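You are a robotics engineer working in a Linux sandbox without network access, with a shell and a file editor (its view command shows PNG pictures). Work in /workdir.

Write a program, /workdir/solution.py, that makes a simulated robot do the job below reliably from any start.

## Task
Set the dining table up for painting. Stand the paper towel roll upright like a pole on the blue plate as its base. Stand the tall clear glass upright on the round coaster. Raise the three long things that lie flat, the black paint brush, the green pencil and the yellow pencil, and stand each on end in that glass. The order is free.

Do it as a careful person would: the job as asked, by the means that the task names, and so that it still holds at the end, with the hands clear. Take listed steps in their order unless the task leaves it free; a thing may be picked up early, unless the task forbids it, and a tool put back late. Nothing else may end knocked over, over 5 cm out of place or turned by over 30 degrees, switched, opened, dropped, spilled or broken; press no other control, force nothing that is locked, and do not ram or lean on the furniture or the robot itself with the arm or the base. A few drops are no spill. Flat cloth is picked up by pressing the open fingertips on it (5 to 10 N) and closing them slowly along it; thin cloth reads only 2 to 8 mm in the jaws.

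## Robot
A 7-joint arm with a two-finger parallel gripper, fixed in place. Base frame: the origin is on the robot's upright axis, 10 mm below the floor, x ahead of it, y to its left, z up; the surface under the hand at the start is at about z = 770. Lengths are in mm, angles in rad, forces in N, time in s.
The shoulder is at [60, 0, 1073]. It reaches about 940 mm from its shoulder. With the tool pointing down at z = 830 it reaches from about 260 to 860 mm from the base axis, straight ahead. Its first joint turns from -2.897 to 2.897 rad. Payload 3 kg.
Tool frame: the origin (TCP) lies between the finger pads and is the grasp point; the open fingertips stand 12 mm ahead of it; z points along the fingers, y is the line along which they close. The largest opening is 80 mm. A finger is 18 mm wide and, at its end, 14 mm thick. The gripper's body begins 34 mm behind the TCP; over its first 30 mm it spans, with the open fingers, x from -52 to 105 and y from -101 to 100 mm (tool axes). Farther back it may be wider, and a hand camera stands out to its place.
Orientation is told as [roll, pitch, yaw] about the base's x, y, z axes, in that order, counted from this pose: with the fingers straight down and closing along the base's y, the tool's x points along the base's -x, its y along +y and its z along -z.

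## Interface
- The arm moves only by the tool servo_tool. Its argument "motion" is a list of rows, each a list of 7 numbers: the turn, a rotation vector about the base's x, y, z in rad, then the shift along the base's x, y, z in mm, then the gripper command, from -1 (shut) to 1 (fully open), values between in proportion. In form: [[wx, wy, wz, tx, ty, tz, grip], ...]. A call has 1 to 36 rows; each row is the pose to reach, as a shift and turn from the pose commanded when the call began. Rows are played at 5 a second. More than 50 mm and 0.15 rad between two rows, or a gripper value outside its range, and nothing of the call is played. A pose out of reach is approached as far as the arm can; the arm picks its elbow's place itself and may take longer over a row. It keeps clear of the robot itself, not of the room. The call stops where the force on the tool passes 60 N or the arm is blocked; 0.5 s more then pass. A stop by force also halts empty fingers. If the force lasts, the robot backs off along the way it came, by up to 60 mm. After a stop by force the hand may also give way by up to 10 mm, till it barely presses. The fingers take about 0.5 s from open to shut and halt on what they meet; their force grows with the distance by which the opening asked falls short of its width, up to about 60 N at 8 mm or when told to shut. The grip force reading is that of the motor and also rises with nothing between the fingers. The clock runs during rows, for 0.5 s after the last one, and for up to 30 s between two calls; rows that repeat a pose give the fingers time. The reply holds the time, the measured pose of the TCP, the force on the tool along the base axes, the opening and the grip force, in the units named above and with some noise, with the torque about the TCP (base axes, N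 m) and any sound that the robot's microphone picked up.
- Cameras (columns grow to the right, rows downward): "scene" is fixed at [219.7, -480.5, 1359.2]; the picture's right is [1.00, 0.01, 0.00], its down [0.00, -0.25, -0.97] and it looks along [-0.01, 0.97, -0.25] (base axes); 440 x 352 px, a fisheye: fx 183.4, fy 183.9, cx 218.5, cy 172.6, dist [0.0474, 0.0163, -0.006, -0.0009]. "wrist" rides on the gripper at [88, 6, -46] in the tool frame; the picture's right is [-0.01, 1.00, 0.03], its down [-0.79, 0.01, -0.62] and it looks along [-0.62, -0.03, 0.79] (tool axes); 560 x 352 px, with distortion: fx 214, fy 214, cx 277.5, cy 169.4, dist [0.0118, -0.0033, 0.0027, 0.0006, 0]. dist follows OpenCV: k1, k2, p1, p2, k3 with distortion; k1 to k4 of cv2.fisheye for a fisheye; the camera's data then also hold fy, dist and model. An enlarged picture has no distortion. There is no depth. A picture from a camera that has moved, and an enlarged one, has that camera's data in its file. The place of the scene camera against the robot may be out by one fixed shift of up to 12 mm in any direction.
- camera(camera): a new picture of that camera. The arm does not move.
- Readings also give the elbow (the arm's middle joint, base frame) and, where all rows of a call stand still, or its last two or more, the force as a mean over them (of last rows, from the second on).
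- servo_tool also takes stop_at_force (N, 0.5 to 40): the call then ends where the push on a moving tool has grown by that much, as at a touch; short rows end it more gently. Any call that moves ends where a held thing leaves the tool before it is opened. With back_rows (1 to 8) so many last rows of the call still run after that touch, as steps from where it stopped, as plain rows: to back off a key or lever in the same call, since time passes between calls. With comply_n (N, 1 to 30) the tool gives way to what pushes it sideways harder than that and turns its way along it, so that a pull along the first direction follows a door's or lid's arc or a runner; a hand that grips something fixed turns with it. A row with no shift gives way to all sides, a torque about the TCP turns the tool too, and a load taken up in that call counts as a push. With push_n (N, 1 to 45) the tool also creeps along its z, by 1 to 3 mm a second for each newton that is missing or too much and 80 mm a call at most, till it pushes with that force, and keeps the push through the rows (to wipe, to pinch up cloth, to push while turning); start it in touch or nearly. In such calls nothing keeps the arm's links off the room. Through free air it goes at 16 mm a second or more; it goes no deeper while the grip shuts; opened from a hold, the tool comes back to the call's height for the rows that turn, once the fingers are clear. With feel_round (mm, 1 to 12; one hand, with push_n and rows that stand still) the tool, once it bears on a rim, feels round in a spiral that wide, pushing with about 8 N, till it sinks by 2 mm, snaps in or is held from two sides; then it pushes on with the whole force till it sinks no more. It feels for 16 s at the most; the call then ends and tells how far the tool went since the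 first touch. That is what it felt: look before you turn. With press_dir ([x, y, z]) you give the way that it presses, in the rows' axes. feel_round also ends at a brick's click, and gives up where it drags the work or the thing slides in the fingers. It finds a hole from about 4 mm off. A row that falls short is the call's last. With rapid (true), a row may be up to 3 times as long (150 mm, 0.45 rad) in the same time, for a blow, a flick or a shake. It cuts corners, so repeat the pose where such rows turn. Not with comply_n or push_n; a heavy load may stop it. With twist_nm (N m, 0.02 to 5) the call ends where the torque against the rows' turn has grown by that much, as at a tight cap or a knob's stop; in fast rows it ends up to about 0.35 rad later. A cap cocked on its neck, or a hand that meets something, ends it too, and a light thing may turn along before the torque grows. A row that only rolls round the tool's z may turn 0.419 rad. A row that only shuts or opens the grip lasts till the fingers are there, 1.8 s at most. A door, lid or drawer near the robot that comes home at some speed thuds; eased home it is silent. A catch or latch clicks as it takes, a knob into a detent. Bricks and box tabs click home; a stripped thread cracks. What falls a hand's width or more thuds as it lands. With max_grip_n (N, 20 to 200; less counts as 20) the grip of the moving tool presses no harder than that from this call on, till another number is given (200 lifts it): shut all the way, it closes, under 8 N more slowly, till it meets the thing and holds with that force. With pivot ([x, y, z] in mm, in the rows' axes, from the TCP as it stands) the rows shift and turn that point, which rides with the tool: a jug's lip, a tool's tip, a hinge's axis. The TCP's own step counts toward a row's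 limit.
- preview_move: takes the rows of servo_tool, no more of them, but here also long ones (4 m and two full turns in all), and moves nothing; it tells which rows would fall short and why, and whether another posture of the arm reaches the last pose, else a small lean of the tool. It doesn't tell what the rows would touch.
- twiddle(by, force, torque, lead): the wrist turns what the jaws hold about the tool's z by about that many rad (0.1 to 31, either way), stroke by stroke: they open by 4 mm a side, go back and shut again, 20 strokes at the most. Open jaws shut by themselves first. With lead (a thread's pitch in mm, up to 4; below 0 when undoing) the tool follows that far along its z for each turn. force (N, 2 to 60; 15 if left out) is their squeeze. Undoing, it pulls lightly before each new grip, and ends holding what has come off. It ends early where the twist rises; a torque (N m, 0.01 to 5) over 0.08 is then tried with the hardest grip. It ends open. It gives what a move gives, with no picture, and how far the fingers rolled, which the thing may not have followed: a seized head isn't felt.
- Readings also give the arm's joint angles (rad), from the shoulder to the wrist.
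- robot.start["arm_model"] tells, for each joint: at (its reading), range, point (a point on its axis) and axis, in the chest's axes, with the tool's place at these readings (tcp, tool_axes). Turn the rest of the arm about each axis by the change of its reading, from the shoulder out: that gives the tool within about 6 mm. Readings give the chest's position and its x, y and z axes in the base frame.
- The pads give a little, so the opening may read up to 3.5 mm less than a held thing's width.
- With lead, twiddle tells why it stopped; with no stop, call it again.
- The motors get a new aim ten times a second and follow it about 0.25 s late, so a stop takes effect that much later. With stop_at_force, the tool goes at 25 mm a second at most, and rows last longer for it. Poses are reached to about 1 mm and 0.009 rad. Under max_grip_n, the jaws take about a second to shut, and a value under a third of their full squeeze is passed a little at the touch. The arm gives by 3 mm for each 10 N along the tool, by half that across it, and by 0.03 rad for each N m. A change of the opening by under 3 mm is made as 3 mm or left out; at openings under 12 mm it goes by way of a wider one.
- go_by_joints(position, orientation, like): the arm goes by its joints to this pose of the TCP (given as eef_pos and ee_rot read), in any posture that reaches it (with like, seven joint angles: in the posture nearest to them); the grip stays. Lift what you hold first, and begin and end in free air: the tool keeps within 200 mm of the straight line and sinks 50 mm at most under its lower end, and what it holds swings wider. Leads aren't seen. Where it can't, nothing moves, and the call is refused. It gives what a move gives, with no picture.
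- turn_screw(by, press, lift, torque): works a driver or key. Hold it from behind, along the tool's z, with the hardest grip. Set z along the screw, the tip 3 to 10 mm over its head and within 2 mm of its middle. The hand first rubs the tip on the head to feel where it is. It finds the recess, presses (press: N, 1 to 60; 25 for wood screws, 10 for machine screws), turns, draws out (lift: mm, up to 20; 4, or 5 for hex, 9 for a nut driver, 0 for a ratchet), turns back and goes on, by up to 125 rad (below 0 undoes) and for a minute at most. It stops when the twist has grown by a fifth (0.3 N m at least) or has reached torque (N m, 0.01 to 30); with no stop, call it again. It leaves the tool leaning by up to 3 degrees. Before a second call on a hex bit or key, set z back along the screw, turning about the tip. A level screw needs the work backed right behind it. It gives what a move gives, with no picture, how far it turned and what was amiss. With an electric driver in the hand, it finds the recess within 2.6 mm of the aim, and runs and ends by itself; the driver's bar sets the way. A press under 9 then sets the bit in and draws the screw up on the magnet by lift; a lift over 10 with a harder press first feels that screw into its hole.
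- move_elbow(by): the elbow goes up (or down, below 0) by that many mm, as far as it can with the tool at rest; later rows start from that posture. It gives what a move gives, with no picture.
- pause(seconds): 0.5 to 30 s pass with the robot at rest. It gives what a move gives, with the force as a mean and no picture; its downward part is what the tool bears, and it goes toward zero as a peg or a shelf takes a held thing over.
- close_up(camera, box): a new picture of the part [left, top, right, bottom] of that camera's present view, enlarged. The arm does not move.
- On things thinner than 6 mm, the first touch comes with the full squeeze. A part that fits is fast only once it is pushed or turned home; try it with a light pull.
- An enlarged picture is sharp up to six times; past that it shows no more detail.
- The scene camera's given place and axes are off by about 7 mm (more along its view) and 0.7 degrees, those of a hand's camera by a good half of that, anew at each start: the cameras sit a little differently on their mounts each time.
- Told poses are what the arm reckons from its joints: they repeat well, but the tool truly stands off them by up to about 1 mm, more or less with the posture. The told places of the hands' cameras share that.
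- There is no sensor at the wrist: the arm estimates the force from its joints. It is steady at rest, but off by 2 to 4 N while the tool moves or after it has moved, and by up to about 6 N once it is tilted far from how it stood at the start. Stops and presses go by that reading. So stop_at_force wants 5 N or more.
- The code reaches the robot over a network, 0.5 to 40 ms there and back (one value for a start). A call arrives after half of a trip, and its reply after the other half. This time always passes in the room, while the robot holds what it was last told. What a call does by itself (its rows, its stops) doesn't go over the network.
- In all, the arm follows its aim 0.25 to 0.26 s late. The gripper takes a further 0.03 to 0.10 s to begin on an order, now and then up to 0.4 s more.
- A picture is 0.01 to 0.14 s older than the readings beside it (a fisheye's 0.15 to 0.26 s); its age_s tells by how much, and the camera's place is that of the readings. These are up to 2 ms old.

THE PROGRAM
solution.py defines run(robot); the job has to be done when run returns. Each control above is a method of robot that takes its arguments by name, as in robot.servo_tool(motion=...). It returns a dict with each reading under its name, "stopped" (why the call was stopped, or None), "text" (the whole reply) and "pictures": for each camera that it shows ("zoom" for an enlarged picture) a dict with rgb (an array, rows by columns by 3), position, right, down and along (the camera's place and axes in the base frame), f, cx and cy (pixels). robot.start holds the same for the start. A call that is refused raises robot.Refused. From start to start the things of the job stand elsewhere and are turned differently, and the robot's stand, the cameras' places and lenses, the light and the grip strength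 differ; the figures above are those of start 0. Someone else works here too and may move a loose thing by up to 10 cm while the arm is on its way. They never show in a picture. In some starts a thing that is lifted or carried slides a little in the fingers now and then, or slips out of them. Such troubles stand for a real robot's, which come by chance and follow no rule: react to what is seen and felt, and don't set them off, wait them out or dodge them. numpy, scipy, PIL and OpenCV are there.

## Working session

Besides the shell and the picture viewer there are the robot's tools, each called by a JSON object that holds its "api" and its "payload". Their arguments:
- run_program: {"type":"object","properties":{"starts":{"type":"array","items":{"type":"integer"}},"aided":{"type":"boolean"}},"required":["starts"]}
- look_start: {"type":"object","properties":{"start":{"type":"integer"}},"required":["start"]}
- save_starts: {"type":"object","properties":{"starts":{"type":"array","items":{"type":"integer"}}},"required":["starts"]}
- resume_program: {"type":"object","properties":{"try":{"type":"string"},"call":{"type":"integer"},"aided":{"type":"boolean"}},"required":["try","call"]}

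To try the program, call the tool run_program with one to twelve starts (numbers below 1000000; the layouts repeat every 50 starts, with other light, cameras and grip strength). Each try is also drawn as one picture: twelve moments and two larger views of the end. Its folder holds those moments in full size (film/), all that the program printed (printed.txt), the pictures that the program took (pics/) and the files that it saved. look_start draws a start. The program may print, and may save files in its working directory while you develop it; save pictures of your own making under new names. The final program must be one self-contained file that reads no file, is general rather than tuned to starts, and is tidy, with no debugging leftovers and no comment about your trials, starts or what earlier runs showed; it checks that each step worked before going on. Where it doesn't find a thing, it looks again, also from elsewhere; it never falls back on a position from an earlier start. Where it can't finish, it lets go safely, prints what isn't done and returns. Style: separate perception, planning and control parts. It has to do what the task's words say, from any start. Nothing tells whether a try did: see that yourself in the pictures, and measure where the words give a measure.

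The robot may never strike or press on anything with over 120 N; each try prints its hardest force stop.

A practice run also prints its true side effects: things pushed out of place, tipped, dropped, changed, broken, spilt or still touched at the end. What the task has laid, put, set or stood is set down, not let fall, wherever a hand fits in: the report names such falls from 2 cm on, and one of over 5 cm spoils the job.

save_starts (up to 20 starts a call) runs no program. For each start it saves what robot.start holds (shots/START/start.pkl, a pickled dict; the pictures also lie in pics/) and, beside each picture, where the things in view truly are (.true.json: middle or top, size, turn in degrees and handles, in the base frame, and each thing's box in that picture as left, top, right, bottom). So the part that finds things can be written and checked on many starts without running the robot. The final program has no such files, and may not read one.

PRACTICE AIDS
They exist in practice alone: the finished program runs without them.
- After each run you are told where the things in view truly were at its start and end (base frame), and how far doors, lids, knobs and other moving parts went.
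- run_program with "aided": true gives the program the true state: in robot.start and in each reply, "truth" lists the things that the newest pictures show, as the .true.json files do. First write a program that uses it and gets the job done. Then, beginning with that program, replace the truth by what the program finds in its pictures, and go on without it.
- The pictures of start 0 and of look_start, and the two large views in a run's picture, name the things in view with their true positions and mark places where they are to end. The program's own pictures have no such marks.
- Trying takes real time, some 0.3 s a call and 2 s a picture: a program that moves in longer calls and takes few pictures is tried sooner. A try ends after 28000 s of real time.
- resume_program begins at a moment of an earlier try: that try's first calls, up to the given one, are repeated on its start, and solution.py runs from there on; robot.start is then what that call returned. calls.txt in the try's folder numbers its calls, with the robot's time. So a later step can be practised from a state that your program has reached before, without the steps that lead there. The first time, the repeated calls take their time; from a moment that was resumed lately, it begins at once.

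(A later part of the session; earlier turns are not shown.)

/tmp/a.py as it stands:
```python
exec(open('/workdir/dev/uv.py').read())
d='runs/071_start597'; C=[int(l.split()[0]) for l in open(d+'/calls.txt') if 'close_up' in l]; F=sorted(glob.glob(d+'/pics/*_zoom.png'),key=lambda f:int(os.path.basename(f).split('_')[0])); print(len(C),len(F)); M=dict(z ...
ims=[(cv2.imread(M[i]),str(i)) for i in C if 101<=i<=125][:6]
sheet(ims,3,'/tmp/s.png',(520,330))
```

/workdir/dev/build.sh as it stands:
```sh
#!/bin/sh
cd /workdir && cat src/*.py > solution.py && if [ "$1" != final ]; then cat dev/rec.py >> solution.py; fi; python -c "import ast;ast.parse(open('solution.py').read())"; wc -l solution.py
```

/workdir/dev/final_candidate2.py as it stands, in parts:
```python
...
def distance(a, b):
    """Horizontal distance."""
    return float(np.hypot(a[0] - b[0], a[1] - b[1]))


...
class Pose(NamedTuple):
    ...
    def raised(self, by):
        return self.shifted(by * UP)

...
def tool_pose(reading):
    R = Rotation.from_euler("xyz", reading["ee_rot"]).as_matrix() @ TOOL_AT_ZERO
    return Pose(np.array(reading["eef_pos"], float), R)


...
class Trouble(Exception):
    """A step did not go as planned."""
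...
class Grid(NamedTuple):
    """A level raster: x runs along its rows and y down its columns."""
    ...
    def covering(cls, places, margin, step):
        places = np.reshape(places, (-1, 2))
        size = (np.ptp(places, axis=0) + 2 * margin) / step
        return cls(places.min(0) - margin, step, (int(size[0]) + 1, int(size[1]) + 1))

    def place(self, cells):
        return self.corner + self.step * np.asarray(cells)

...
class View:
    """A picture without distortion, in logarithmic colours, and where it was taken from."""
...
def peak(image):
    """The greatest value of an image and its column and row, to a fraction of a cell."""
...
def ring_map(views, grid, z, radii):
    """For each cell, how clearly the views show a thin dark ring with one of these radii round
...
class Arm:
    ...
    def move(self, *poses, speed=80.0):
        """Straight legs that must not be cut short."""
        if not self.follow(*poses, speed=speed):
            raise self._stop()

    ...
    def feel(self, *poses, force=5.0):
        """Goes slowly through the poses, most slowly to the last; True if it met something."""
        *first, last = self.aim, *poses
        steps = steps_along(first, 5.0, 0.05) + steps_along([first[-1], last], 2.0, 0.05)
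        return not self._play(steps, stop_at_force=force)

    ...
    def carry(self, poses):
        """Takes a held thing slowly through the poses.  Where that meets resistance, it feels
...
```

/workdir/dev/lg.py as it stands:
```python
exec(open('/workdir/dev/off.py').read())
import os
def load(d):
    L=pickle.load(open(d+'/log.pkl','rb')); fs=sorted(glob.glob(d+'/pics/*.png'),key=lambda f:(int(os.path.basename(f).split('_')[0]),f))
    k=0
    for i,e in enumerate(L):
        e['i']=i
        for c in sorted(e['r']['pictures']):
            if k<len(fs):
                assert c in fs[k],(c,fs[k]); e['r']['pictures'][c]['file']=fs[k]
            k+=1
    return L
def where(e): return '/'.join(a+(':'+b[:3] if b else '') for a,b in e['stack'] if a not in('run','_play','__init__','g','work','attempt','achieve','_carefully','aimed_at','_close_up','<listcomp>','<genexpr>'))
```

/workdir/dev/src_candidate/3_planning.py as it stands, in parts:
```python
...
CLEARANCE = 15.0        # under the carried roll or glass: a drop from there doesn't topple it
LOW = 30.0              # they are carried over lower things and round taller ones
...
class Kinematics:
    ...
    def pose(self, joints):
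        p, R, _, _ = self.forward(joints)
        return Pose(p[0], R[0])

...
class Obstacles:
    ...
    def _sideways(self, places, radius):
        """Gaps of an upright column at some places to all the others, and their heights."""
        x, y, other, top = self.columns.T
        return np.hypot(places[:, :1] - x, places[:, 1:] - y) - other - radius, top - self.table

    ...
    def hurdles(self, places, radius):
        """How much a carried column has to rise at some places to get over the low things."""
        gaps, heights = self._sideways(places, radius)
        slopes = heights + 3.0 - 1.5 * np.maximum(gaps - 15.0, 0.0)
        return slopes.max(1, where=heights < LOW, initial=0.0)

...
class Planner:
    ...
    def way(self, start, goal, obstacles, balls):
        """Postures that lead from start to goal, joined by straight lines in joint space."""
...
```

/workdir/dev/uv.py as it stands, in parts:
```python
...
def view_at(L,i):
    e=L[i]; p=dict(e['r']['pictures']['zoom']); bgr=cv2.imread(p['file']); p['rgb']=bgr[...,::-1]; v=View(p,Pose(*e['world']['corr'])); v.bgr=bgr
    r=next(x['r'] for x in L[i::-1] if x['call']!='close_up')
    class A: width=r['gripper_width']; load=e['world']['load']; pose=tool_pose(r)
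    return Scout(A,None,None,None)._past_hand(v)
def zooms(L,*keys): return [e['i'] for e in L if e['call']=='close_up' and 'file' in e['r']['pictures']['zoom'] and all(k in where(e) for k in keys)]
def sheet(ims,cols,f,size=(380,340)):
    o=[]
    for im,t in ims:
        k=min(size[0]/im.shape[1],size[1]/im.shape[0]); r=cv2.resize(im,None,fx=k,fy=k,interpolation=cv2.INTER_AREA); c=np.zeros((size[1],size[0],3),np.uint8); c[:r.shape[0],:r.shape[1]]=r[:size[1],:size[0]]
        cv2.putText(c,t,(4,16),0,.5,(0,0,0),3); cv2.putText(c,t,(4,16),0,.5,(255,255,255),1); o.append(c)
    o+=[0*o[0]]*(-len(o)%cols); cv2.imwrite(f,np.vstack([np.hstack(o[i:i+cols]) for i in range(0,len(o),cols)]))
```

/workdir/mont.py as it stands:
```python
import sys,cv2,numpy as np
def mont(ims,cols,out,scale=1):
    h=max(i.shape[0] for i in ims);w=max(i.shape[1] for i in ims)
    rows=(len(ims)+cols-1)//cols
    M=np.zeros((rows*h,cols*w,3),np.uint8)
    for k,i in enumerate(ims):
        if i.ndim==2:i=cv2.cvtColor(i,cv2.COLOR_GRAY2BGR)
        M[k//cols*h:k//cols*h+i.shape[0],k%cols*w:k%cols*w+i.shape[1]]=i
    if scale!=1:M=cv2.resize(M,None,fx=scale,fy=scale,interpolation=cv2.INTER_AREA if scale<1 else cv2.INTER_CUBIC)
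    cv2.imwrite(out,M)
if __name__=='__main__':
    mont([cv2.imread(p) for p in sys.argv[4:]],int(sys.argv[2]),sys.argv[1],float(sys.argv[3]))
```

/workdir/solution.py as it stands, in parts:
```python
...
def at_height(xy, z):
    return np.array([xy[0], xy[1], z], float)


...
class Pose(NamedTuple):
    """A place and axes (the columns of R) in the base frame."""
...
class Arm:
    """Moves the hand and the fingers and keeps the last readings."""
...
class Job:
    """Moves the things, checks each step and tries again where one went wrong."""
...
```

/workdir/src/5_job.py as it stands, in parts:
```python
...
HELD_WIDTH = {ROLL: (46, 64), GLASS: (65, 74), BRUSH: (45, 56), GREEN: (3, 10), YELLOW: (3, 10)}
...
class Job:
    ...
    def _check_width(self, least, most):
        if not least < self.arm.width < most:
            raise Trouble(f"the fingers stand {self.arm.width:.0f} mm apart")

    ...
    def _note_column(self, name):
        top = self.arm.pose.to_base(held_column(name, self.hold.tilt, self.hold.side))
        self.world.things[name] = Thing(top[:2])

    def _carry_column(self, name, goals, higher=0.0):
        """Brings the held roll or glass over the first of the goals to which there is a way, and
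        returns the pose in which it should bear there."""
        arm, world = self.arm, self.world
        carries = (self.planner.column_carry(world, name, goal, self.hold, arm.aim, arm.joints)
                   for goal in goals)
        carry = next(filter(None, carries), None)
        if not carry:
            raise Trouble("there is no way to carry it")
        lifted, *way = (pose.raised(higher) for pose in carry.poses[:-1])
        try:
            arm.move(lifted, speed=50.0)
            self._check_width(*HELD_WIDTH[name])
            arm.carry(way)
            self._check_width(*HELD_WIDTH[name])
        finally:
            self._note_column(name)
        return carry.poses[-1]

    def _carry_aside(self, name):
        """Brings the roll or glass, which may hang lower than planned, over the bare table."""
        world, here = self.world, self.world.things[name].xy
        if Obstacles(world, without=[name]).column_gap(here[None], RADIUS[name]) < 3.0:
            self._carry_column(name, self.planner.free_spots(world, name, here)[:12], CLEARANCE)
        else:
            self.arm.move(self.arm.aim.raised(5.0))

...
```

View /tmp/s.png

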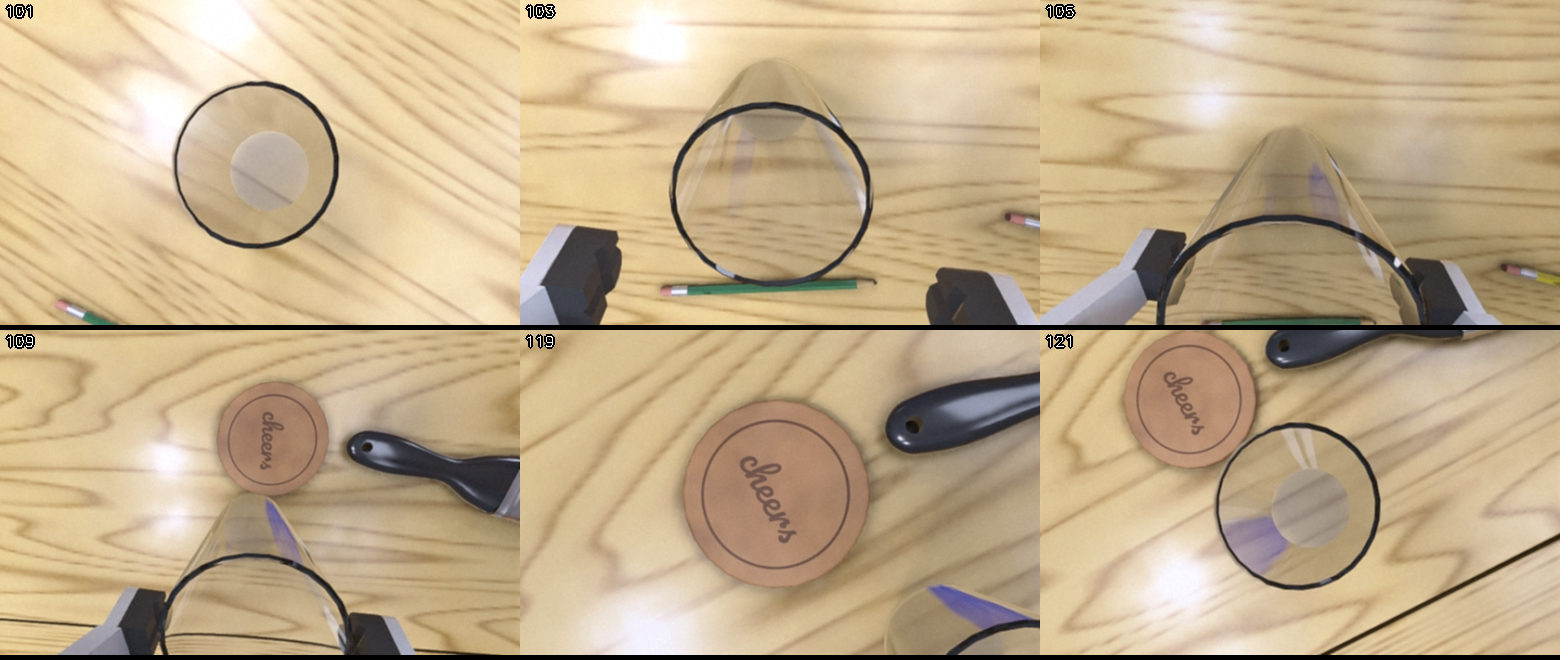

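```bash
cd /workdir && export OMP_NUM_THREADS=1 OPENBLAS_NUM_THREADS=1 && cat >> /tmp/a.py <<'EOF'
import json
def vw(i):
    p=json.load(open(M[i][:-3]+'json')); p['rgb']=cv2.imread(M[i])[...,::-1]; return View(p)
for i,xy in ((101,(699,309)),(103,(699,309)),(105,(699,309)),(109,(658,-31)),(121,(658,-31)),(125,(658,-31)),(129,(648,-102))):
    v=vw(i); g=Grid.covering(xy,70,.5); R=[(*peak(ring_map([v],g,z,[34.5])),z) for z in np.arange(880,930,1.)]; f,c,z=max(R,key=lambda r:r[0])
    print(i,np.round(v.pose.p),np.round(v.pose.R[:,2],2),'%.2f'%f,np.round(g.place(c)),z)
EOF
python /tmp/a.py; grep -n "def hurdles" -A14 src/3_planning.py; grep -n "def column_grasp" -A10 src/3_planning.py; grep -n "def column_moves" -A75 src/3_planning.py | head -90; grep -c "glass: it slid" runs/0[4-7]*/printed.txt | grep -v ":0" | wc -l;  grep -H "the coaster is no longer\|the plate is no longer" runs/*/printed.txt
```

```text
138 138
101 [ 682.  304. 1105.] [ 0.02  0.1  -0.99] 0.94 [699. 308.] 900.0
103 [ 703.  240. 1018.] [ 0.06  0.23 -0.97] 0.87 [699. 307.] 900.0
105 [703. 241. 953.] [ 0.06  0.23 -0.97] 0.82 [698. 308.] 899.0
109 [ 663. -101.  978.] [ 0.06  0.23 -0.97] 0.82 [657. -30.] 904.0
121 [ 588.   11. 1105.] [ 0.1   0.04 -0.99] 0.90 [601.   3.] 901.0
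125 [545. -34. 954.] [ 0.23  0.06 -0.97] 0.59 [605.   4.] 896.0
129 [ 590. -140.  978.] [ 0.23  0.06 -0.97] 0.83 [ 645. -102.] 924.0
178:    def hurdles(self, places, radius):
179-        """How much a carried column has to rise at some places to get over the low things."""
180-        gaps, heights = self._sideways(places, radius)
181-        slopes = heights + 3.0 - 1.5 * np.maximum(gaps - 15.0, 0.0)
182-        return slopes.max(1, where=heights < LOW, initial=0.0)
183-
184-    def hidden(self, eye, targets):
185-        """For each target, whether a thing stands between it and the eye."""
186-        rays = targets[:, None] + np.linspace(0.1, 1, 16)[:, None] * (eye - targets)[:, None]
187-        return self.gap_to_things(rays, 0.0) < 0
188-
189-
190-@dataclass
191-class Move:
192-    """Straight legs through `poses`; `joints` is the posture at the first of them."""
230:def column_grasp(name, top, heading, tilt, side):
231-    """The hand on the roll's wall, one finger in its core, or across the glass's rim."""
232-    R = hand_axes(heading, tilt)
233-    return Pose(top - R @ held_column(name, tilt, side), R)
234-
235-
236-class Planner:
237-    """Chooses grasps, viewpoints and ways that the arm reaches without touching anything."""
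238-
239-    def __init__(self, kinematics, camera_mount):
240-        self.kin = kinematics
441:    def column_moves(self, world, name, thing, holds, hover, near=()):
442-        """Ways down onto the roll or glass standing as `thing`, for holds (tilt, side)."""
443-        top = world.with_thing(name, thing).top_of(name)
444-        easiest = 0.15 if name == ROLL else 0.3
445-        moves = []
446-        for heading, (tilt, side) in itertools.product(HEADINGS, holds):
447-            grasp = column_grasp(name, top, heading, tilt, side)
448-            moves.append(Move([grasp.raised(hover), grasp], 4.0 * (tilt - easiest) ** 2,
449-                              heading, tilt, side))
450-        return self.ranked(moves, Obstacles(world, without=[name]),
451-                           hand_balls(OPENING[name]), near)
452-
453-    def column_step(self, world, name, joints):
454-        """A grasp of the roll or glass and where to carry it, or None.  If it stands partly
455-        on its base or can't be gripped firmly where it is, it is set on a bare place first."""
456-        goal, firm = world.things[BASE_OF[name]], FIRM_TILTS[name]
457-        pick = not world.overlaps_base(name) and self.column_pick(world, name, goal, firm, joints)
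458-        if pick:
459-            return pick, goal
460-        for spot in self.free_spots(world, name, world.things[name].xy)[:24:3]:
461-            if self.column_pick(world.with_thing(name, spot), name, goal, firm, joints):
462-                pick = self.column_pick(world, name, spot, firm + SHALLOW_TILTS[name], joints)
463-                if pick:
464-                    return pick, spot
465-        pick = self.column_pick(world, name, goal, firm + SHALLOW_TILTS[name], joints)
466-        return pick and (pick, goal)
467-
468-    def column_pick(self, world, name, goal, tilts, joints):
469-        """A grasp of the roll or glass from which it can be carried to `goal`, or None."""
470-        holds = list(itertools.product(tilts, (-1, 1) if name == ROLL else (0,)))
471-        picks = self.column_moves(world, name, world.things[name], holds, 65.0, [joints])
472-        places = self.column_moves(world, name, goal, holds, 50.0)
473-        pairs = sorted(((pick.cost + place.cost + 0.4 * abs(pick.joints[6] - place.joints[6]), i)
474-                        for i, pick in enumerate(picks) for place in places
475-                        if (pick.tilt, pick.side) == (place.tilt, place.side)))
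476-        for i in list(dict.fromkeys(i for _, i in pairs))[:8]:
477-            pick = picks[i]
478-            held = self.tracked(pick.joints, pick.poses, Obstacles(world, without=[name]))
479-            if held is None:
480-                continue
481-            carry = self.column_carry(world, name, goal, pick, pick.poses[-1], held)
482-            if carry:
483-                return replace(pick, cost=pick.cost + carry.cost)
484-        return None
485-
486-    def column_carry(self, world, name, goal, hold, start, joints):
487-        """A low way for the held roll or glass, if it can be over bare table, from just lifted
488-        to set down at `goal`; or None."""
489-        obstacles = Obstacles(world, without=[name])
490-        clutter = Obstacles(world, without=[name, BASE_OF[name]])
491-        balls, radius = hand_balls(OPENING[name]), RADIUS[name]
492-        seat = world.with_thing(name, goal).foot_of(name)[2] - world.table
493-        best = None
494-        for route in self._routes(world, name, goal, hold, start):
495-            if best and route.cost >= best.cost:
496-                break
497-            end = route.poses[-1]
498-            p, R = stacked([start, *steps_along(route.poses, 15.0, 0.1)])
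499-            column = (p + R @ held_column(name, hold.tilt, hold.side))[:, :2]
500-            p[:, 2] = end.p[2] - seat + CLEARANCE + obstacles.hurdles(column, radius)
501-            cost = float(route.cost + 0.01 * clutter.hurdles(column, radius).sum()
502-                         + crowding(obstacles.hand_gap(p, R, balls).min())
503-                         + crowding(obstacles.column_gap(column, radius, LOW) + 2))
504-            poses = list(map(Pose, p, R))
505-            if (cost < (best.cost if best else np.inf)
506-                    and self.tracked(joints, [start, *poses[::2]], obstacles) is not None):
507-                best = replace(route, poses=[*poses, end], cost=cost)
508-        return best
509-
510-    def _routes(self, world, name, goal, hold, start):
511-        """Two straight legs that take the held roll or glass to `goal`, the cheapest first."""
512-        held = held_column(name, hold.tilt, hold.side)
513-        origin = start.to_base(held)
514-        middle = (origin + at_height(goal.xy, origin[2])) / 2
515-        vias = middle + np.vstack([circle(0, 1), *(circle(r, 12) for r in (60, 130, 210, 300))])
516-        routes = []
8
runs/071_start597/printed.txt:glass: the coaster is no longer where it was
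```

```bash
cd /workdir && export OMP_NUM_THREADS=1 OPENBLAS_NUM_THREADS=1 && sed -n 190,203p src/3_planning.py && python - <<'EOF'
p='src/3_planning.py'; s=open(p).read()
s=s.replace('''            p[:, 2] = end.p[2] - seat + CLEARANCE + obstacles.hurdles(column, radius)
''','''            rises = obstacles.hurdles(column, radius)
            p[:, 2] = end.p[2] - seat + CLEARANCE + rises
''')
s=s.replace('''                best = replace(route, poses=[*poses, end], cost=cost)
''','''                halts = tuple(np.flatnonzero((rises[:-1] == 0) & (rises[1:] > 0)))
                best = replace(route, poses=[*poses, end], cost=cost, halts=halts)
''')
i=s.index('class Move:'); j=s.index('\n\n\n',i)
s=s[:j]+"\n    halts: tuple = ()       # numbers of a carry's last poses before it rises over something"+s[j:]
open(p,'w').write(s)
p='src/5_job.py'; s=open(p).read()
old=s[s.index("        lifted, *way = (pose.raised(higher)"):s.index("    def _carry_aside")]
new='''        way = [pose.raised(higher) for pose in carry.poses[:-1]]
        halts = [halt for halt in carry.halts if halt and not higher]
        try:
            arm.move(way[0], speed=50.0)
            self._check_width(*HELD_WIDTH[name])
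            for first, last in zip([0, *halts], [*halts, len(way)]):
                arm.carry(way[first + 1:last + 1])
                if last in halts:
                    self._check_clearance()
                self._check_width(*HELD_WIDTH[name])
        finally:
            self._note_column(name)
        return carry.poses[-1]

    def _check_clearance(self):
        """Feels for the table under the carried roll or glass: one that has slid down would push
        a low thing away instead of passing over it."""
        carried = self.arm.aim
        if self.arm.feel(carried.raised(3.0 - CLEARANCE), force=7.0):
            raise Trouble("it has slid down in the fingers")
        self.arm.move(carried, speed=50.0)

'''
s=s.replace(old,new); open(p,'w').write(s)
EOF
dev/build.sh; awk 'length>100' src/*.py
```

```text
@dataclass
class Move:
    """Straight legs through `poses`; `joints` is the posture at the first of them."""
    poses: list
    cost: float = 0.0
    heading: float = 0.0
    tilt: float = 0.0
    side: int = 0
    back: float = 0.0
    joints: np.ndarray = None


def crowding(gap, roomy=35.0):
    """Cost of passing something by the gap."""
2258 solution.py
```

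{"api": "run_program", "payload": {"starts": [597,592,587,577,596,594,563,565]}}

```text
start 597: the program ran to its end; ended at 478 s after 300 calls; force stops 0; side effects: none; picture: runs/072_start597/film.png
truly, at the start (base frame, mm): paper towel roll middle [863.0, 48.0, 895.0], turned 146.0 degrees; waffle plate middle [503.0, -354.0, 768.0], turned 82.0 degrees; water glass middle [699.0, 309.0, 826.0], turned 143.0 degrees; coaster middle [658.0, -31.0, 759.0], turned 93.0 degrees; paint brush middle [490.0, -99.0, 764.0], turned 40.0 degrees; pencil middle [690.0, 464.0, 759.0], turned -170.0 degrees; pencil middle [434.0, 393.0, 759.0], turned 171.0 degrees
truly, at the end (base frame, mm): paper towel roll middle [502.0, -354.0, 909.0], turned 58.0 degrees; waffle plate middle [503.0, -354.0, 768.0], turned 82.0 degrees; water glass middle [658.0, -32.0, 833.0], turned 143.0 degrees; coaster middle [658.0, -31.0, 759.0], turned 93.0 degrees; paint brush middle [661.0, -39.0, 882.0], turned 104.0 degrees; pencil middle [650.0, -6.0, 858.0], turned 108.0 degrees; pencil middle [673.0, -13.0, 857.0], turned -137.0 degrees
brush: the arm was stopped: stopped in row 4: the held thing left the tool; the commanded pose is now the measured one
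towel roll: it does not bear where it should
yellow pencil: the arm was stopped: stopped in row 4: the held thing left the tool; the commanded pose is now the measured one
brush: the arm was stopped: stopped in row 4: the held thing left the tool; the commanded pose is now the measured one
The table is set up for painting.

start 592: the program ran to its end; ended at 447 s after 284 calls; force stops 0; side effects: none; picture: runs/072_start592/film.png
truly, at the start (base frame, mm): paper towel roll middle [776.0, -399.0, 901.0], turned -145.0 degrees; waffle plate middle [426.0, -610.0, 774.0], turned 136.0 degrees; water glass middle [751.0, -157.0, 831.0], turned -87.0 degrees; coaster middle [391.0, -120.0, 765.0], turned -45.0 degrees; paint brush middle [260.0, -327.0, 770.0], turned 60.0 degrees; pencil middle [808.0, -18.0, 765.0], turned 58.0 degrees; pencil middle [606.0, -53.0, 765.0], turned -71.0 degrees
truly, at the end (base frame, mm): paper towel roll middle [427.0, -612.0, 915.0], turned -149.0 degrees; waffle plate middle [427.0, -613.0, 774.0], turned 136.0 degrees; water glass middle [392.0, -120.0, 838.0], turned -132.0 degrees; coaster middle [391.0, -120.0, 765.0], turned -45.0 degrees; paint brush middle [396.0, -126.0, 887.0], turned 120.0 degrees; pencil middle [376.0, -103.0, 863.0], turned -44.0 degrees; pencil middle [403.0, -98.0, 863.0], turned 70.0 degrees
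towel roll: it has slid down in the fingers
green pencil: the arm was stopped: stopped in row 4: the held thing left the tool; the commanded pose is now the measured one
brush: it has turned in the fingers by 6 degrees
The table is set up for painting.

start 587: the program ran to its end; ended at 403 s after 246 calls; force stops 0; side effects: coaster was pushed out of place; picture: runs/072_start587/film.png
truly, at the start (base frame, mm): paper towel roll middle [883.0, 224.0, 909.0], turned 105.0 degrees; waffle plate middle [699.0, -221.0, 782.0], turned -124.0 degrees; water glass middle [683.0, 263.0, 840.0], turned -37.0 degrees; coaster middle [665.0, 116.0, 773.0], turned 169.0 degrees; paint brush middle [401.0, -183.0, 778.0], turned 112.0 degrees; pencil middle [577.0, 459.0, 773.0], turned 101.0 degrees; pencil middle [445.0, 260.0, 773.0], turned -58.0 degrees
truly, at the end (base frame, mm): paper towel roll middle [702.0, -221.0, 922.0], turned 91.0 degrees; waffle plate middle [700.0, -223.0, 782.0], turned -123.0 degrees; water glass middle [657.0, 42.0, 847.0], turned -39.0 degrees; coaster middle [658.0, 42.0, 773.0], turned 164.0 degrees; paint brush middle [657.0, 43.0, 896.0], turned 42.0 degrees; pencil middle [652.0, 65.0, 871.0], turned -81.0 degrees
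glass: the coaster is no longer where it was
brush: it has turned in the fingers by 16 degrees
The table is set up for painting.

start 577: the program ran to its end; ended at 400 s after 270 calls; force stops 0; side effects: none; picture: runs/072_start577/film.png
truly, at the start (base frame, mm): paper towel roll middle [718.0, 520.0, 899.0], turned -10.0 degrees; waffle plate middle [572.0, 342.0, 772.0], turned 19.0 degrees; water glass middle [182.0, 856.0, 830.0], turned -20.0 degrees; coaster middle [577.0, 653.0, 763.0], turned -138.0 degrees; paint brush middle [360.0, 284.0, 768.0], turned -48.0 degrees; pencil middle [245.0, 663.0, 764.0], turned 0.0 degrees; pencil middle [125.0, 543.0, 764.0], turned -142.0 degrees
truly, at the end (base frame, mm): paper towel roll middle [572.0, 340.0, 914.0], turned -58.0 degrees; waffle plate middle [572.0, 340.0, 772.0], turned 19.0 degrees; water glass middle [577.0, 652.0, 837.0], turned -35.0 degrees; coaster middle [577.0, 653.0, 763.0], turned -138.0 degrees; paint brush middle [571.0, 644.0, 886.0], turned 62.0 degrees
brush: it has turned in the fingers by 4 degrees
green pencil: it was felt to stand in the glass, but can't be seen there
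The table is set up for painting.

start 596: the program ran to its end; ended at 384 s after 258 calls; force stops 0; side effects: none; picture: runs/072_start596/film.png
truly, at the start (base frame, mm): paper towel roll middle [802.0, 150.0, 904.0], turned -78.0 degrees; waffle plate middle [835.0, -260.0, 778.0], turned 63.0 degrees; water glass middle [810.0, 336.0, 835.0], turned 136.0 degrees; coaster middle [607.0, 196.0, 768.0], turned -36.0 degrees; paint brush middle [566.0, -301.0, 773.0], turned 123.0 degrees; pencil middle [696.0, 479.0, 769.0], turned 82.0 degrees; pencil middle [495.0, 283.0, 769.0], turned -2.0 degrees
truly, at the end (base frame, mm): paper towel roll middle [837.0, -261.0, 918.0], turned -78.0 degrees; waffle plate middle [837.0, -262.0, 778.0], turned 63.0 degrees; water glass middle [607.0, 196.0, 842.0], turned 106.0 degrees; coaster middle [608.0, 196.0, 768.0], turned -36.0 degrees; paint brush middle [603.0, 194.0, 891.0], turned 46.0 degrees; pencil middle [616.0, 193.0, 861.0], turned 136.0 degrees; pencil middle [615.0, 219.0, 867.0], turned -120.0 degrees
towel roll: the towel roll is no longer where it was
glass: it has slid down in the fingers
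brush: it has turned in the fingers by 4 degrees
The table is set up for painting.

start 594: the program ran to its end; ended at 476 s after 291 calls; force stops 0; side effects: none; picture: runs/072_start594/film.png
truly, at the start (base frame, mm): paper towel roll middle [878.0, 141.0, 899.0], turned -96.0 degrees; waffle plate middle [415.0, -370.0, 772.0], turned 82.0 degrees; water glass middle [661.0, 366.0, 830.0], turned -94.0 degrees; coaster middle [730.0, -20.0, 763.0], turned 66.0 degrees; paint brush middle [584.0, -160.0, 768.0], turned 162.0 degrees; pencil middle [567.0, 274.0, 763.0], turned 0.0 degrees; pencil middle [505.0, 220.0, 763.0], turned -10.0 degrees
truly, at the end (base frame, mm): paper towel roll middle [413.0, -369.0, 912.0], turned 137.0 degrees; waffle plate middle [412.0, -369.0, 772.0], turned 81.0 degrees; water glass middle [730.0, -20.0, 837.0], turned -94.0 degrees; coaster middle [730.0, -20.0, 763.0], turned 66.0 degrees; paint brush middle [729.0, -23.0, 886.0], turned 75.0 degrees; pencil middle [732.0, 4.0, 861.0], turned 90.0 degrees; pencil middle [746.0, -3.0, 861.0], turned 58.0 degrees
towel roll: it slid in the fingers or met something
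green pencil: the arm was stopped: the held thing left the tool; the commanded pose is now the measured one
yellow pencil: the arm was stopped: the held thing left the tool; the commanded pose is now the measured one
The table is set up for painting.

start 563: the program ran to its end; ended at 368 s after 232 calls; force stops 0; side effects: none; picture: runs/072_start563/film.png
truly, at the start (base frame, mm): paper towel roll middle [929.0, -19.0, 901.0], turned -135.0 degrees; waffle plate middle [694.0, -210.0, 774.0], turned -56.0 degrees; water glass middle [718.0, 540.0, 832.0], turned -17.0 degrees; coaster middle [776.0, 314.0, 765.0], turned 79.0 degrees; paint brush middle [649.0, 74.0, 770.0], turned -153.0 degrees; pencil middle [581.0, 360.0, 766.0], turned -50.0 degrees; pencil middle [482.0, 263.0, 766.0], turned -175.0 degrees
truly, at the end (base frame, mm): paper towel roll middle [694.0, -210.0, 915.0], turned -138.0 degrees; waffle plate middle [694.0, -210.0, 774.0], turned -56.0 degrees; water glass middle [778.0, 312.0, 839.0], turned -18.0 degrees; coaster middle [776.0, 314.0, 765.0], turned 79.0 degrees; paint brush middle [775.0, 311.0, 888.0], turned 97.0 degrees; pencil middle [788.0, 320.0, 859.0], turned 167.0 degrees; pencil middle [760.0, 301.0, 861.0], turned 102.0 degrees
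towel roll: it has slid down in the fingers
brush: it has turned in the fingers by 5 degrees
The table is set up for painting.

start 565: the program ran to its end; ended at 476 s after 299 calls; force stops 0; side effects: none; picture: runs/072_start565/film.png
truly, at the start (base frame, mm): paper towel roll middle [917.0, 73.0, 906.0], turned 137.0 degrees; waffle plate middle [745.0, -232.0, 779.0], turned 157.0 degrees; water glass middle [813.0, 222.0, 837.0], turned 151.0 degrees; coaster middle [607.0, 11.0, 770.0], turned 10.0 degrees; paint brush middle [444.0, -185.0, 775.0], turned 74.0 degrees; pencil middle [683.0, 480.0, 771.0], turned 171.0 degrees; pencil middle [520.0, 214.0, 771.0], turned -23.0 degrees
truly, at the end (base frame, mm): paper towel roll middle [745.0, -233.0, 920.0], turned 134.0 degrees; waffle plate middle [745.0, -233.0, 779.0], turned 157.0 degrees; water glass middle [606.0, 12.0, 844.0], turned 135.0 degrees; coaster middle [607.0, 11.0, 770.0], turned 10.0 degrees; paint brush middle [602.0, 9.0, 893.0], turned 61.0 degrees; pencil middle [611.0, 34.0, 868.0], turned 79.0 degrees; pencil middle [595.0, -10.0, 868.0], turned 63.0 degrees
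glass: it slid in the fingers or met something
yellow pencil: the arm was stopped: stopped in row 4: the held thing left the tool; the commanded pose is now the measured one
yellow pencil: the fingers stand 0 mm apart
yellow pencil: the arm was stopped: stopped in row 4: the held thing left the tool; the commanded pose is now the measured one
yellow pencil: the arm was stopped: stopped in row 4: the held thing left the tool; the commanded pose is now the measured one
brush: it has turned in the fingers by 4 degrees
The table is set up for painting.
```

```bash
cd /workdir && export OMP_NUM_THREADS=1 OPENBLAS_NUM_THREADS=1 && cat > /tmp/a.py <<'EOF'
exec(open('/workdir/dev/uv.py').read())
L=load('runs/072_start587'); Z=zooms(L,'confirm_base:gla'); a=max(i for i in zooms(L,'_take_column:gla') if i<Z[0])
for e in L[a-2:Z[0]+9]:
    r=e['r']
    if e['call']!='close_up': print(e['i'],'%.1f'%r['clock'],where(e)[-36:],np.round(r['eef_pos']),np.round(r['contact_force'],1),r['gripper_width'],r['finger_force'],(r['stopped'] or '')[:20],e['world']['tilt'])
def rim(L,i):
    v=view_at(L,i); r=L[i-1]['r']; P=tool_pose(r); g=Grid.covering(P.p[:2],70,.5); R=[(*peak(ring_map([v],g,z,[34.5])),z) for z in P.p[2]+np.arange(-15,30,1.)]; f,c,z=max(R,key=lambda r:r[0]); return '%.2f'%f,np.round(g.place(c)-P.p[:2]),round(z-P.p[2])
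print(rim(L,a),rim(L,Z[0]))
sheet([(view_at(L,i).bgr,str(i)) for i in (a,Z[0],Z[1])],3,'/tmp/s.png',(520,330))
EOF
python /tmp/a.py
```

```text
84 130.9 gla/_take_column:gla/touch_down/feel [682. 264. 892.] [-0.7  1.6  2.2] 80.1 0.0  None
86 132.6 ove_column:gla/_take_column:gla/grip [682. 264. 892.] [-0.6  1.6  1.9] 71.1 31.2  None
87 133.5 mn:gla/_carry_column:gla/move/follow [682. 264. 907.] [-1.1  0.7 -3.2] 71.1 30.1  0.3
88 135.2 e_column:gla/_carry_column:gla/carry [678. 234. 906.] [-0.8 -0.4 -1.7] 71.1 30.4  0.3
89 136.9 rry_column:gla/_check_clearance/feel [679. 234. 894.] [-1.2  1.1 -0.8] 71.1 30.9  0.3
90 137.9 umn:gla/_check_clearance/move/follow [679. 235. 906.] [-0.8  0.8 -1.8] 71.1 30.6  0.3
91 143.2 e_column:gla/_carry_column:gla/carry [665. 116. 917.] [-1.3  0.6 -2.6] 71.4 33.1  0.3
93 144.8 recover:gla/holds_something [665. 117. 917.] [-1.1  0.6 -2.5] 71.4 32.8  0.3
94 145.8 de:gla/_carry_column:gla/move/follow [664. 117. 931.] [-0.5  1.  -2.8] 71.4 33.1  0.3
95 149.1 ry_aside:gla/_carry_column:gla/carry [633. 178. 921.] [ 0.7  1.8 -2.7] 71.4 32.8  0.3
96 150.7 recover:gla/holds_something [633. 177. 921.] [ 0.7  1.9 -2.7] 71.4 33.0  0.3
97 152.7 recover:gla/touch_down/feel [633. 177. 913.] [ 0.4  0.8 -1.3] 71.4 32.3 stopped in row 8: th 0.3
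98 153.8 recover:gla/_release:gla/open_to [633. 177. 913.] [0.1 0.2 1.4] 77.4 0.1  0.3
99 154.8 recover:gla/_release:gla/open_to [633. 177. 913.] [0.2 0.3 1.5] 77.4 0.1  0.3
100 156.3 recover:gla/_withdraw/follow [633. 177. 973.] [-1.5  0.6  0. ] 77.4 0.0  None
('0.73', array([0., 4.]), 10) ('0.79', array([-1.,  2.]), -5)
```

View /tmp/s.png

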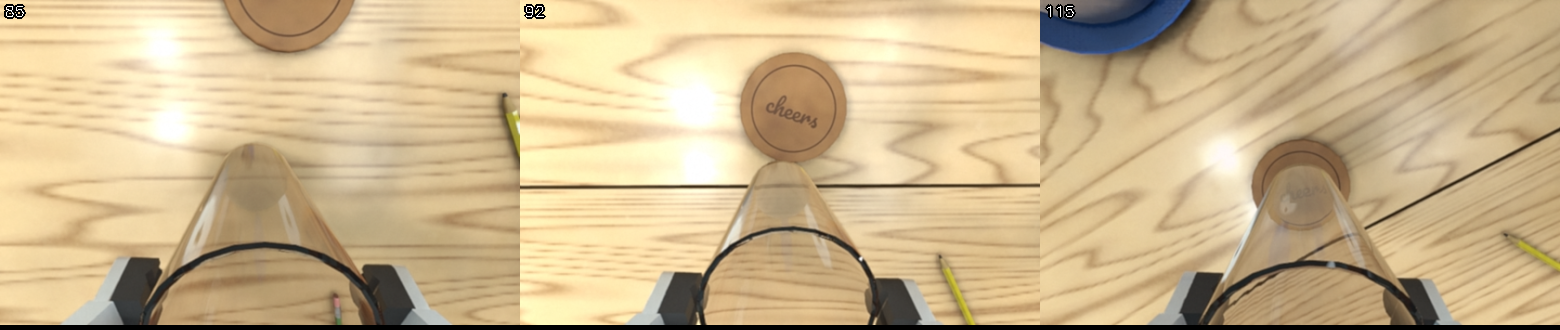

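```bash
cd /workdir && export OMP_NUM_THREADS=1 OPENBLAS_NUM_THREADS=1 && python - <<'EOF'
p='src/3_planning.py'; s=open(p).read()
s=s.replace('''            rises = obstacles.hurdles(column, radius)
            p[:, 2] = end.p[2] - seat + CLEARANCE + rises
''','''            p[:, 2] = end.p[2] - seat + CLEARANCE + obstacles.hurdles(column, radius)
''')
s=s.replace('''                halts = tuple(np.flatnonzero((rises[:-1] == 0) & (rises[1:] > 0)))
                best = replace(route, poses=[*poses, end], cost=cost, halts=halts)
''','''                best = replace(route, poses=[*poses, end], cost=cost,
                               halts=obstacles.brinks(column, radius))
''')
s=s.replace("# numbers of a carry's last poses before it rises over something","# numbers of the poses at which a carried thing is checked")
s=s.replace('''    def hidden(self, eye, targets):''','''    def brinks(self, places, radius):
        """Numbers of the places at which a carried column is about to rise over a low thing, or
        has just got over its edge."""
        gaps, heights = self._sideways(places, radius)
        near = self.hurdles(places, radius) > 0
        over = gaps.min(1, where=heights < LOW, initial=0.0) < -30.0
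        return tuple(np.flatnonzero((near[1:] & ~near[:-1]) | (over[1:] & ~over[:-1])))

    def hidden(self, eye, targets):''')
open(p,'w').write(s)
EOF
dev/build.sh; awk 'length>100' src/*.py; sed -n 111,178p src/3_planning.py
cat > /tmp/a.py <<'EOF'
exec(open('/workdir/dev/uv.py').read())
for d in sorted(glob.glob('runs/0[67]*')):
    if not os.path.exists(d+'/log.pkl') or d<'runs/067': continue
    t=open(d+'/printed.txt').read()
    if 'glass: it' not in t: continue
    L=load(d); print(d)
    i=next(e['i'] for e in L if 'recover:gla' in where(e)); a=max(e['i'] for e in L[:i] if where(e).endswith('gla/grip')); b=next(e['i'] for e in L[i:] if '_release' in where(e) or '_withdraw' in where(e))
    p0=np.array(L[a]['r']['eef_pos'])
    print('  ',' | '.join('%s %.0f z%.0f F%.0f%s'%(where(e).split('/')[-1][:4],distance(e['r']['eef_pos'],p0),e['r']['eef_pos'][2]-p0[2],e['r']['contact_force'][2],'!' if e['r']['stopped'] else '') for e in L[a+1:b] if e['call']=='servo_tool'))
EOF
python /tmp/a.py
```

```text
2265 solution.py
class Obstacles:
    """The room round the arm: the table top, the headroom, the robot's mast, and upright columns
    for the things.  A tall thing that has not been found yet may stand anywhere."""

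    def __init__(self, world, without=()):
        self.table, self.ceiling = world.table, world.table + HEADROOM
        self.floor = world.table + max(HEIGHT[name] * (name not in world.things)
                                       for name in (ROLL, GLASS))
        columns = [(SHOULDER[0], SHOULDER[1], 110.0, SHOULDER[2] + 60)]
        for name, thing in world.things.items():
            if name in without:
                continue
            top = world.top_of(name)
            if name == BRUSH:
                columns += [(*(top + s * level(thing.heading))[:2],
                             np.interp(s, *BRUSH_OUTLINE.T) + 2, top[2])
                            for s in np.linspace(-100, 100, 13)]
            elif name in PENCILS:
                columns += [(*(top + s * level(thing.heading))[:2], 5.0, top[2])
                            for s in np.linspace(-82, 82, 15)]
            else:
                columns.append((*top[:2], RADIUS[name] + 1, top[2] + 4 * (name == PLATE)))
            if name == GLASS:
                floor = world.foot_of(GLASS)[2] + GLASS_FLOOR
                columns += [(*thing.xy, SPREAD[stick], floor + LENGTH[stick])
                            for stick in world.standing]
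        self.columns = np.array(columns)

    def gap_to_things(self, centres, radii, columns=None):
        """Least gap of each set of balls (sets x balls x 3)."""
        x, y, radius, top = (self.columns if columns is None else columns).T
        across = np.hypot(centres[..., 0, None] - x, centres[..., 1, None] - y) - radius
        above = centres[..., 2, None] - top
        gaps = (np.hypot(np.maximum(across, 0), np.maximum(above, 0))
                + np.minimum(np.maximum(across, above), 0))
        return (gaps.min(-1) - radii).min(-1)

    def gap_to_room(self, centres, radii):
        gaps = [centres[..., 2] - self.floor, self.ceiling - centres[..., 2],
                np.linalg.norm(centres[..., :2] - MAST, axis=-1) - MAST_RADIUS,
                *(np.linalg.norm(centres - ball, axis=-1) - MAST_HEAD_RADIUS for ball in MAST_HEAD)]
        return (np.min(gaps, 0) - radii).min(-1)

    def hand_gap(self, p, R, balls, near_table=False):
        centres = balls[:, :3] @ np.swapaxes(R, -1, -2) + p[:, None]
        gap = self.gap_to_things(centres, balls[:, 3])
        return gap if near_table else np.minimum(gap, self.gap_to_room(centres, balls[:, 3]))

    def arm_gap(self, points, axes):
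        elbow, wrist, along, across = points[:, 3], points[:, 5], axes[:, 4], axes[:, 5]
        centres = np.stack([elbow, wrist - 290 * along, wrist - 200 * along,
                            wrist - 110 * along + 55 * across, wrist + 70 * across, wrist], 1)
        radii = np.array([105.0, 80.0, 75.0, 60.0, 62.0, 62.0])
        gap = self.gap_to_room(centres, radii)
        if len(self.columns) > 1:
            gap = np.minimum(gap, self.gap_to_things(centres, radii, self.columns[1:]))
        return gap

    def _sideways(self, places, radius):
        """Gaps of an upright column at some places to all the others, and their heights."""
        x, y, other, top = self.columns.T
        return np.hypot(places[:, :1] - x, places[:, 1:] - y) - other - radius, top - self.table

    def column_gap(self, places, radius, taller_than=0.0):
        gaps, heights = self._sideways(places, radius)
        return gaps[:, heights > taller_than].min()

    def hurdles(self, places, radius):
runs/068_start569
   foll 0 z15 F-3 | carr 52 z16 F-1! | foll 52 z20 F-4 | feel 51 z16 F-1! | foll 51 z20 F-3 | feel 51 z16 F-0!
runs/070_start577
   foll 0 z15 F-2 | carr 177 z17 F2! | foll 177 z21 F-1 | feel 177 z17 F-1! | foll 176 z21 F-2 | feel 177 z17 F-1!
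runs/072_start565
   foll 0 z14 F-4 | carr 54 z16 F-1! | foll 54 z21 F-3 | feel 54 z16 F-3! | foll 54 z21 F-4 | feel 54 z16 F-3!
runs/072_start596
   foll 0 z15 F-1 | carr 137 z15 F0 | feel 137 z15 F1! | foll 137 z21 F1 | feel 137 z21 F1!
```

```bash
cd /workdir && dev/build.sh && cat >> solution.py <<'EOF'

_state=dict(low=False,done=set())
_cc,_carry,_col=Job._check_clearance,Arm.carry,Job._carry_column
def _col2(self,name,goals,higher=0.0):
    _state.update(low=False,name=name,z=self.arm.aim.p[2])
    try: return _col(self,name,goals,higher)
    finally: _state['low']=False
def _cc2(self):
    _cc(self)
    if _state['name'] not in _state['done']: _state['done'].add(_state['name']); _state['low']=True; print('lowering',_state['name'])
def _carry2(self,poses):
    if _state['low']: poses=[Pose(at_height(p.p,max(p.p[2]-21,_state['z']+4)),p.R) for p in poses]
    return _carry(self,poses)
Job._check_clearance,Arm.carry,Job._carry_column=_cc2,_carry2,_col2
Job._glass_is_ready=lambda s:False
ROUNDS=1
EOF
```

```text
2265 solution.py
```

{"api": "run_program", "payload": {"starts": [587,597,578,593], "aided": true}}

```text
start 587: the program ran to its end; ended at 279 s after 179 calls; force stops 0; side effects: waffle plate was pushed out of place; picture: runs/073_start587/film.png
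truly, at the start (base frame, mm): paper towel roll middle [883.0, 224.0, 909.0], turned 105.0 degrees; waffle plate middle [699.0, -221.0, 782.0], turned -124.0 degrees; water glass middle [683.0, 263.0, 840.0], turned -37.0 degrees; coaster middle [665.0, 116.0, 773.0], turned 169.0 degrees; paint brush middle [401.0, -183.0, 778.0], turned 112.0 degrees; pencil middle [577.0, 459.0, 773.0], turned 101.0 degrees; pencil middle [445.0, 260.0, 773.0], turned -58.0 degrees
truly, at the end (base frame, mm): paper towel roll middle [647.0, -375.0, 922.0], turned -3.0 degrees; waffle plate middle [646.0, -376.0, 782.0], turned -121.0 degrees; water glass middle [664.0, 98.0, 847.0], turned -37.0 degrees; coaster middle [664.0, 98.0, 773.0], turned 166.0 degrees; paint brush middle [401.0, -183.0, 778.0], turned 112.0 degrees; pencil middle [577.0, 459.0, 773.0], turned 101.0 degrees; pencil middle [445.0, 260.0, 773.0], turned -58.0 degrees
lowering towel roll
towel roll: it does not bear where it should
lowering glass
glass: it has slid down in the fingers
Not in place: green pencil, yellow pencil, brush

start 597: the program ran to its end; ended at 392 s after 248 calls; force stops 0; side effects: waffle plate was pushed out of place; picture: runs/073_start597/film.png
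truly, at the start (base frame, mm): paper towel roll middle [863.0, 48.0, 895.0], turned 146.0 degrees; waffle plate middle [503.0, -354.0, 768.0], turned 82.0 degrees; water glass middle [699.0, 309.0, 826.0], turned 143.0 degrees; coaster middle [658.0, -31.0, 759.0], turned 93.0 degrees; paint brush middle [490.0, -99.0, 764.0], turned 40.0 degrees; pencil middle [690.0, 464.0, 759.0], turned -170.0 degrees; pencil middle [434.0, 393.0, 759.0], turned 171.0 degrees
truly, at the end (base frame, mm): paper towel roll middle [399.0, -399.0, 909.0], turned 69.0 degrees; waffle plate middle [399.0, -398.0, 768.0], turned 90.0 degrees; water glass middle [656.0, -52.0, 833.0], turned 142.0 degrees; coaster middle [656.0, -52.0, 759.0], turned 95.0 degrees; paint brush middle [472.0, -84.0, 764.0], turned 168.0 degrees; pencil middle [690.0, 464.0, 759.0], turned -170.0 degrees; pencil middle [434.0, 393.0, 759.0], turned 171.0 degrees
lowering towel roll
towel roll: the plate is no longer where it was
towel roll: it does not bear where it should
glass: it slid in the fingers or met something
lowering glass
glass: it has slid down in the fingers
Not in place: green pencil, yellow pencil, brush

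start 578: the program ran to its end; ended at 246 s after 178 calls; force stops 0; side effects: waffle plate was pushed out of place; picture: runs/073_start578/film.png
truly, at the start (base frame, mm): paper towel roll middle [854.0, 166.0, 900.0], turned -34.0 degrees; waffle plate middle [723.0, -121.0, 773.0], turned 161.0 degrees; water glass middle [533.0, 371.0, 830.0], turned 94.0 degrees; coaster middle [562.0, 166.0, 764.0], turned -77.0 degrees; paint brush middle [491.0, -192.0, 769.0], turned 93.0 degrees; pencil middle [653.0, 473.0, 764.0], turned -150.0 degrees; pencil middle [367.0, 336.0, 764.0], turned 59.0 degrees
truly, at the end (base frame, mm): paper towel roll middle [660.0, -288.0, 918.0], turned -62.0 degrees; waffle plate middle [665.0, -282.0, 773.0], turned 174.0 degrees; water glass middle [562.0, 149.0, 837.0], turned 94.0 degrees; coaster middle [564.0, 149.0, 764.0], turned -74.0 degrees; paint brush middle [491.0, -192.0, 769.0], turned 93.0 degrees; pencil middle [653.0, 473.0, 764.0], turned -150.0 degrees; pencil middle [367.0, 336.0, 764.0], turned 59.0 degrees
lowering towel roll
towel roll: it does not bear where it should
lowering glass
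glass: it has slid down in the fingers
Not in place: green pencil, yellow pencil, brush

start 593: the program ran to its end; ended at 273 s after 180 calls; force stops 0; side effects: waffle plate was pushed out of place; picture: runs/073_start593/film.png
truly, at the start (base frame, mm): paper towel roll middle [866.0, -68.0, 890.0], turned 2.0 degrees; waffle plate middle [652.0, -318.0, 763.0], turned 175.0 degrees; water glass middle [775.0, 152.0, 821.0], turned -11.0 degrees; coaster middle [581.0, 36.0, 754.0], turned 91.0 degrees; paint brush middle [374.0, -305.0, 759.0], turned 101.0 degrees; pencil middle [716.0, 350.0, 755.0], turned -12.0 degrees; pencil middle [521.0, 220.0, 755.0], turned 45.0 degrees
truly, at the end (base frame, mm): paper towel roll middle [534.0, -431.0, 905.0], turned -14.0 degrees; waffle plate middle [534.0, -432.0, 763.0], turned 177.0 degrees; water glass middle [563.0, 24.0, 828.0], turned -11.0 degrees; coaster middle [563.0, 24.0, 754.0], turned 89.0 degrees; paint brush middle [374.0, -305.0, 759.0], turned 101.0 degrees; pencil middle [716.0, 350.0, 755.0], turned -12.0 degrees; pencil middle [521.0, 220.0, 755.0], turned 45.0 degrees
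lowering towel roll
towel roll: it does not bear where it should
lowering glass
glass: it has slid down in the fingers
Not in place: green pencil, yellow pencil, brush
```

```bash
cd /workdir && dev/build.sh && for f in runs/0[4-7]*/dbg.txt; do case $f in runs/073*) continue;; esac; grep -B1 "PRINT towel roll: it does not bear" $f | grep touch | awk -v f=${f:5:12} '{printf "%s:%s ", f,$NF}'; done; echo; export OMP_NUM_THREADS=1; cat > /tmp/a.py <<'EOF'
exec(open('/workdir/dev/uv.py').read())
for d in sorted(glob.glob('runs/0[67]*')):
    if not os.path.exists(d+'/log.pkl') or d<'runs/065' or d>'runs/073': continue
    t=open(d+'/printed.txt').read()
    if 'roll: it slid' not in t and 'roll: it has slid' not in t and 'roll: the fingers stand' not in t: continue
    L=load(d); print(d)
    i=[int(l.split()[0]) for l in open(d+'/dbg.txt') if 'PRINT towel roll: it' in l and 'slid' in l or 'roll: the fingers stand' in l][0]; a=max(e['i'] for e in L[:i] if where(e).endswith('/grip')); b=next(e['i'] for e in L[i:] if '_release' in where(e) or '_withdraw' in where(e))
    p0=np.array(L[a]['r']['eef_pos'])
    print('  ',' | '.join('%s %.0f z%.0f w%.0f%s'%(where(e).split('/')[-1][:4],distance(e['r']['eef_pos'],p0),e['r']['eef_pos'][2]-p0[2],e['r']['gripper_width'],'!' if e['r']['stopped'] else '') for e in L[a+1:b] if e['call']=='servo_tool'))
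L=load('runs/073_start578'); print([t for e in L[:12] for t in e['r'].get('truth',[]) if 'plate' in t['name']][0])
EOF
python /tmp/a.py
```

```text
2265 solution.py
042_start507:10.32 044_start523:8.16 044_start523:8.46 055_start233:14.05 065_start544:16.27 065_start545:14.39 065_start550:10.10 067_start550:19.49 067_start563:15.57 067_start565:6.49 069_start577:5.91 072_start597:6.66 
runs/070_start577
   foll 1 z14 w56 | carr 27 z36 w42! | foll 28 z40 w26 | feel 28 z38 w0!
runs/072_start563
   foll 1 z14 w53 | carr 83 z14 w53 | feel 83 z8 w53! | foll 83 z13 w53 | feel 83 z8 w53!
runs/072_start592
   foll 1 z15 w59 | carr 190 z15 w55 | feel 190 z9 w55! | foll 190 z14 w55 | feel 190 z9 w56!
runs/072_start594
   foll 0 z16 w52 | carr 2 z17 w51! | foll 2 z21 w51 | feel 2 z17 w51! | foll 3 z22 w51 | feel 2 z17 w51!
{'name': 'waffle plate', 'centre': [723.0, -121.0, 773.0], 'size': [200.0, 200.0, 25.0], 'yaw': 161.0, 'tilt': 0, 'foot_top_z': [760.0, 786.0]}
```

```bash
cd /workdir && sed -i 's/slopes = heights + 3.0 - 1.5 \* np.maximum/slopes = 1.4 * heights - 1.5 * np.maximum/' src/3_planning.py && grep -n "slopes =" src/3_planning.py && dev/build.sh && tail -17 runs/073_start587/solution.py >> solution.py && tail -18 solution.py | head -4
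```

```text
181:        slopes = 1.4 * heights - 1.5 * np.maximum(gaps - 15.0, 0.0)
2265 solution.py
        _pickle.dump(rec.log,open('log.pkl','wb')); out.write('real %.0f s, cpu %.0f s\n'%(_time.time()-t,_time.process_time())); out.flush()
        _pickle.dump(rec.log,open('log.pkl','wb')); out.write('real %.0f s, cpu %.0f s\n'%(_time.time()-t,_time.process_time())); out.flush()

_state=dict(low=False,done=set())
```

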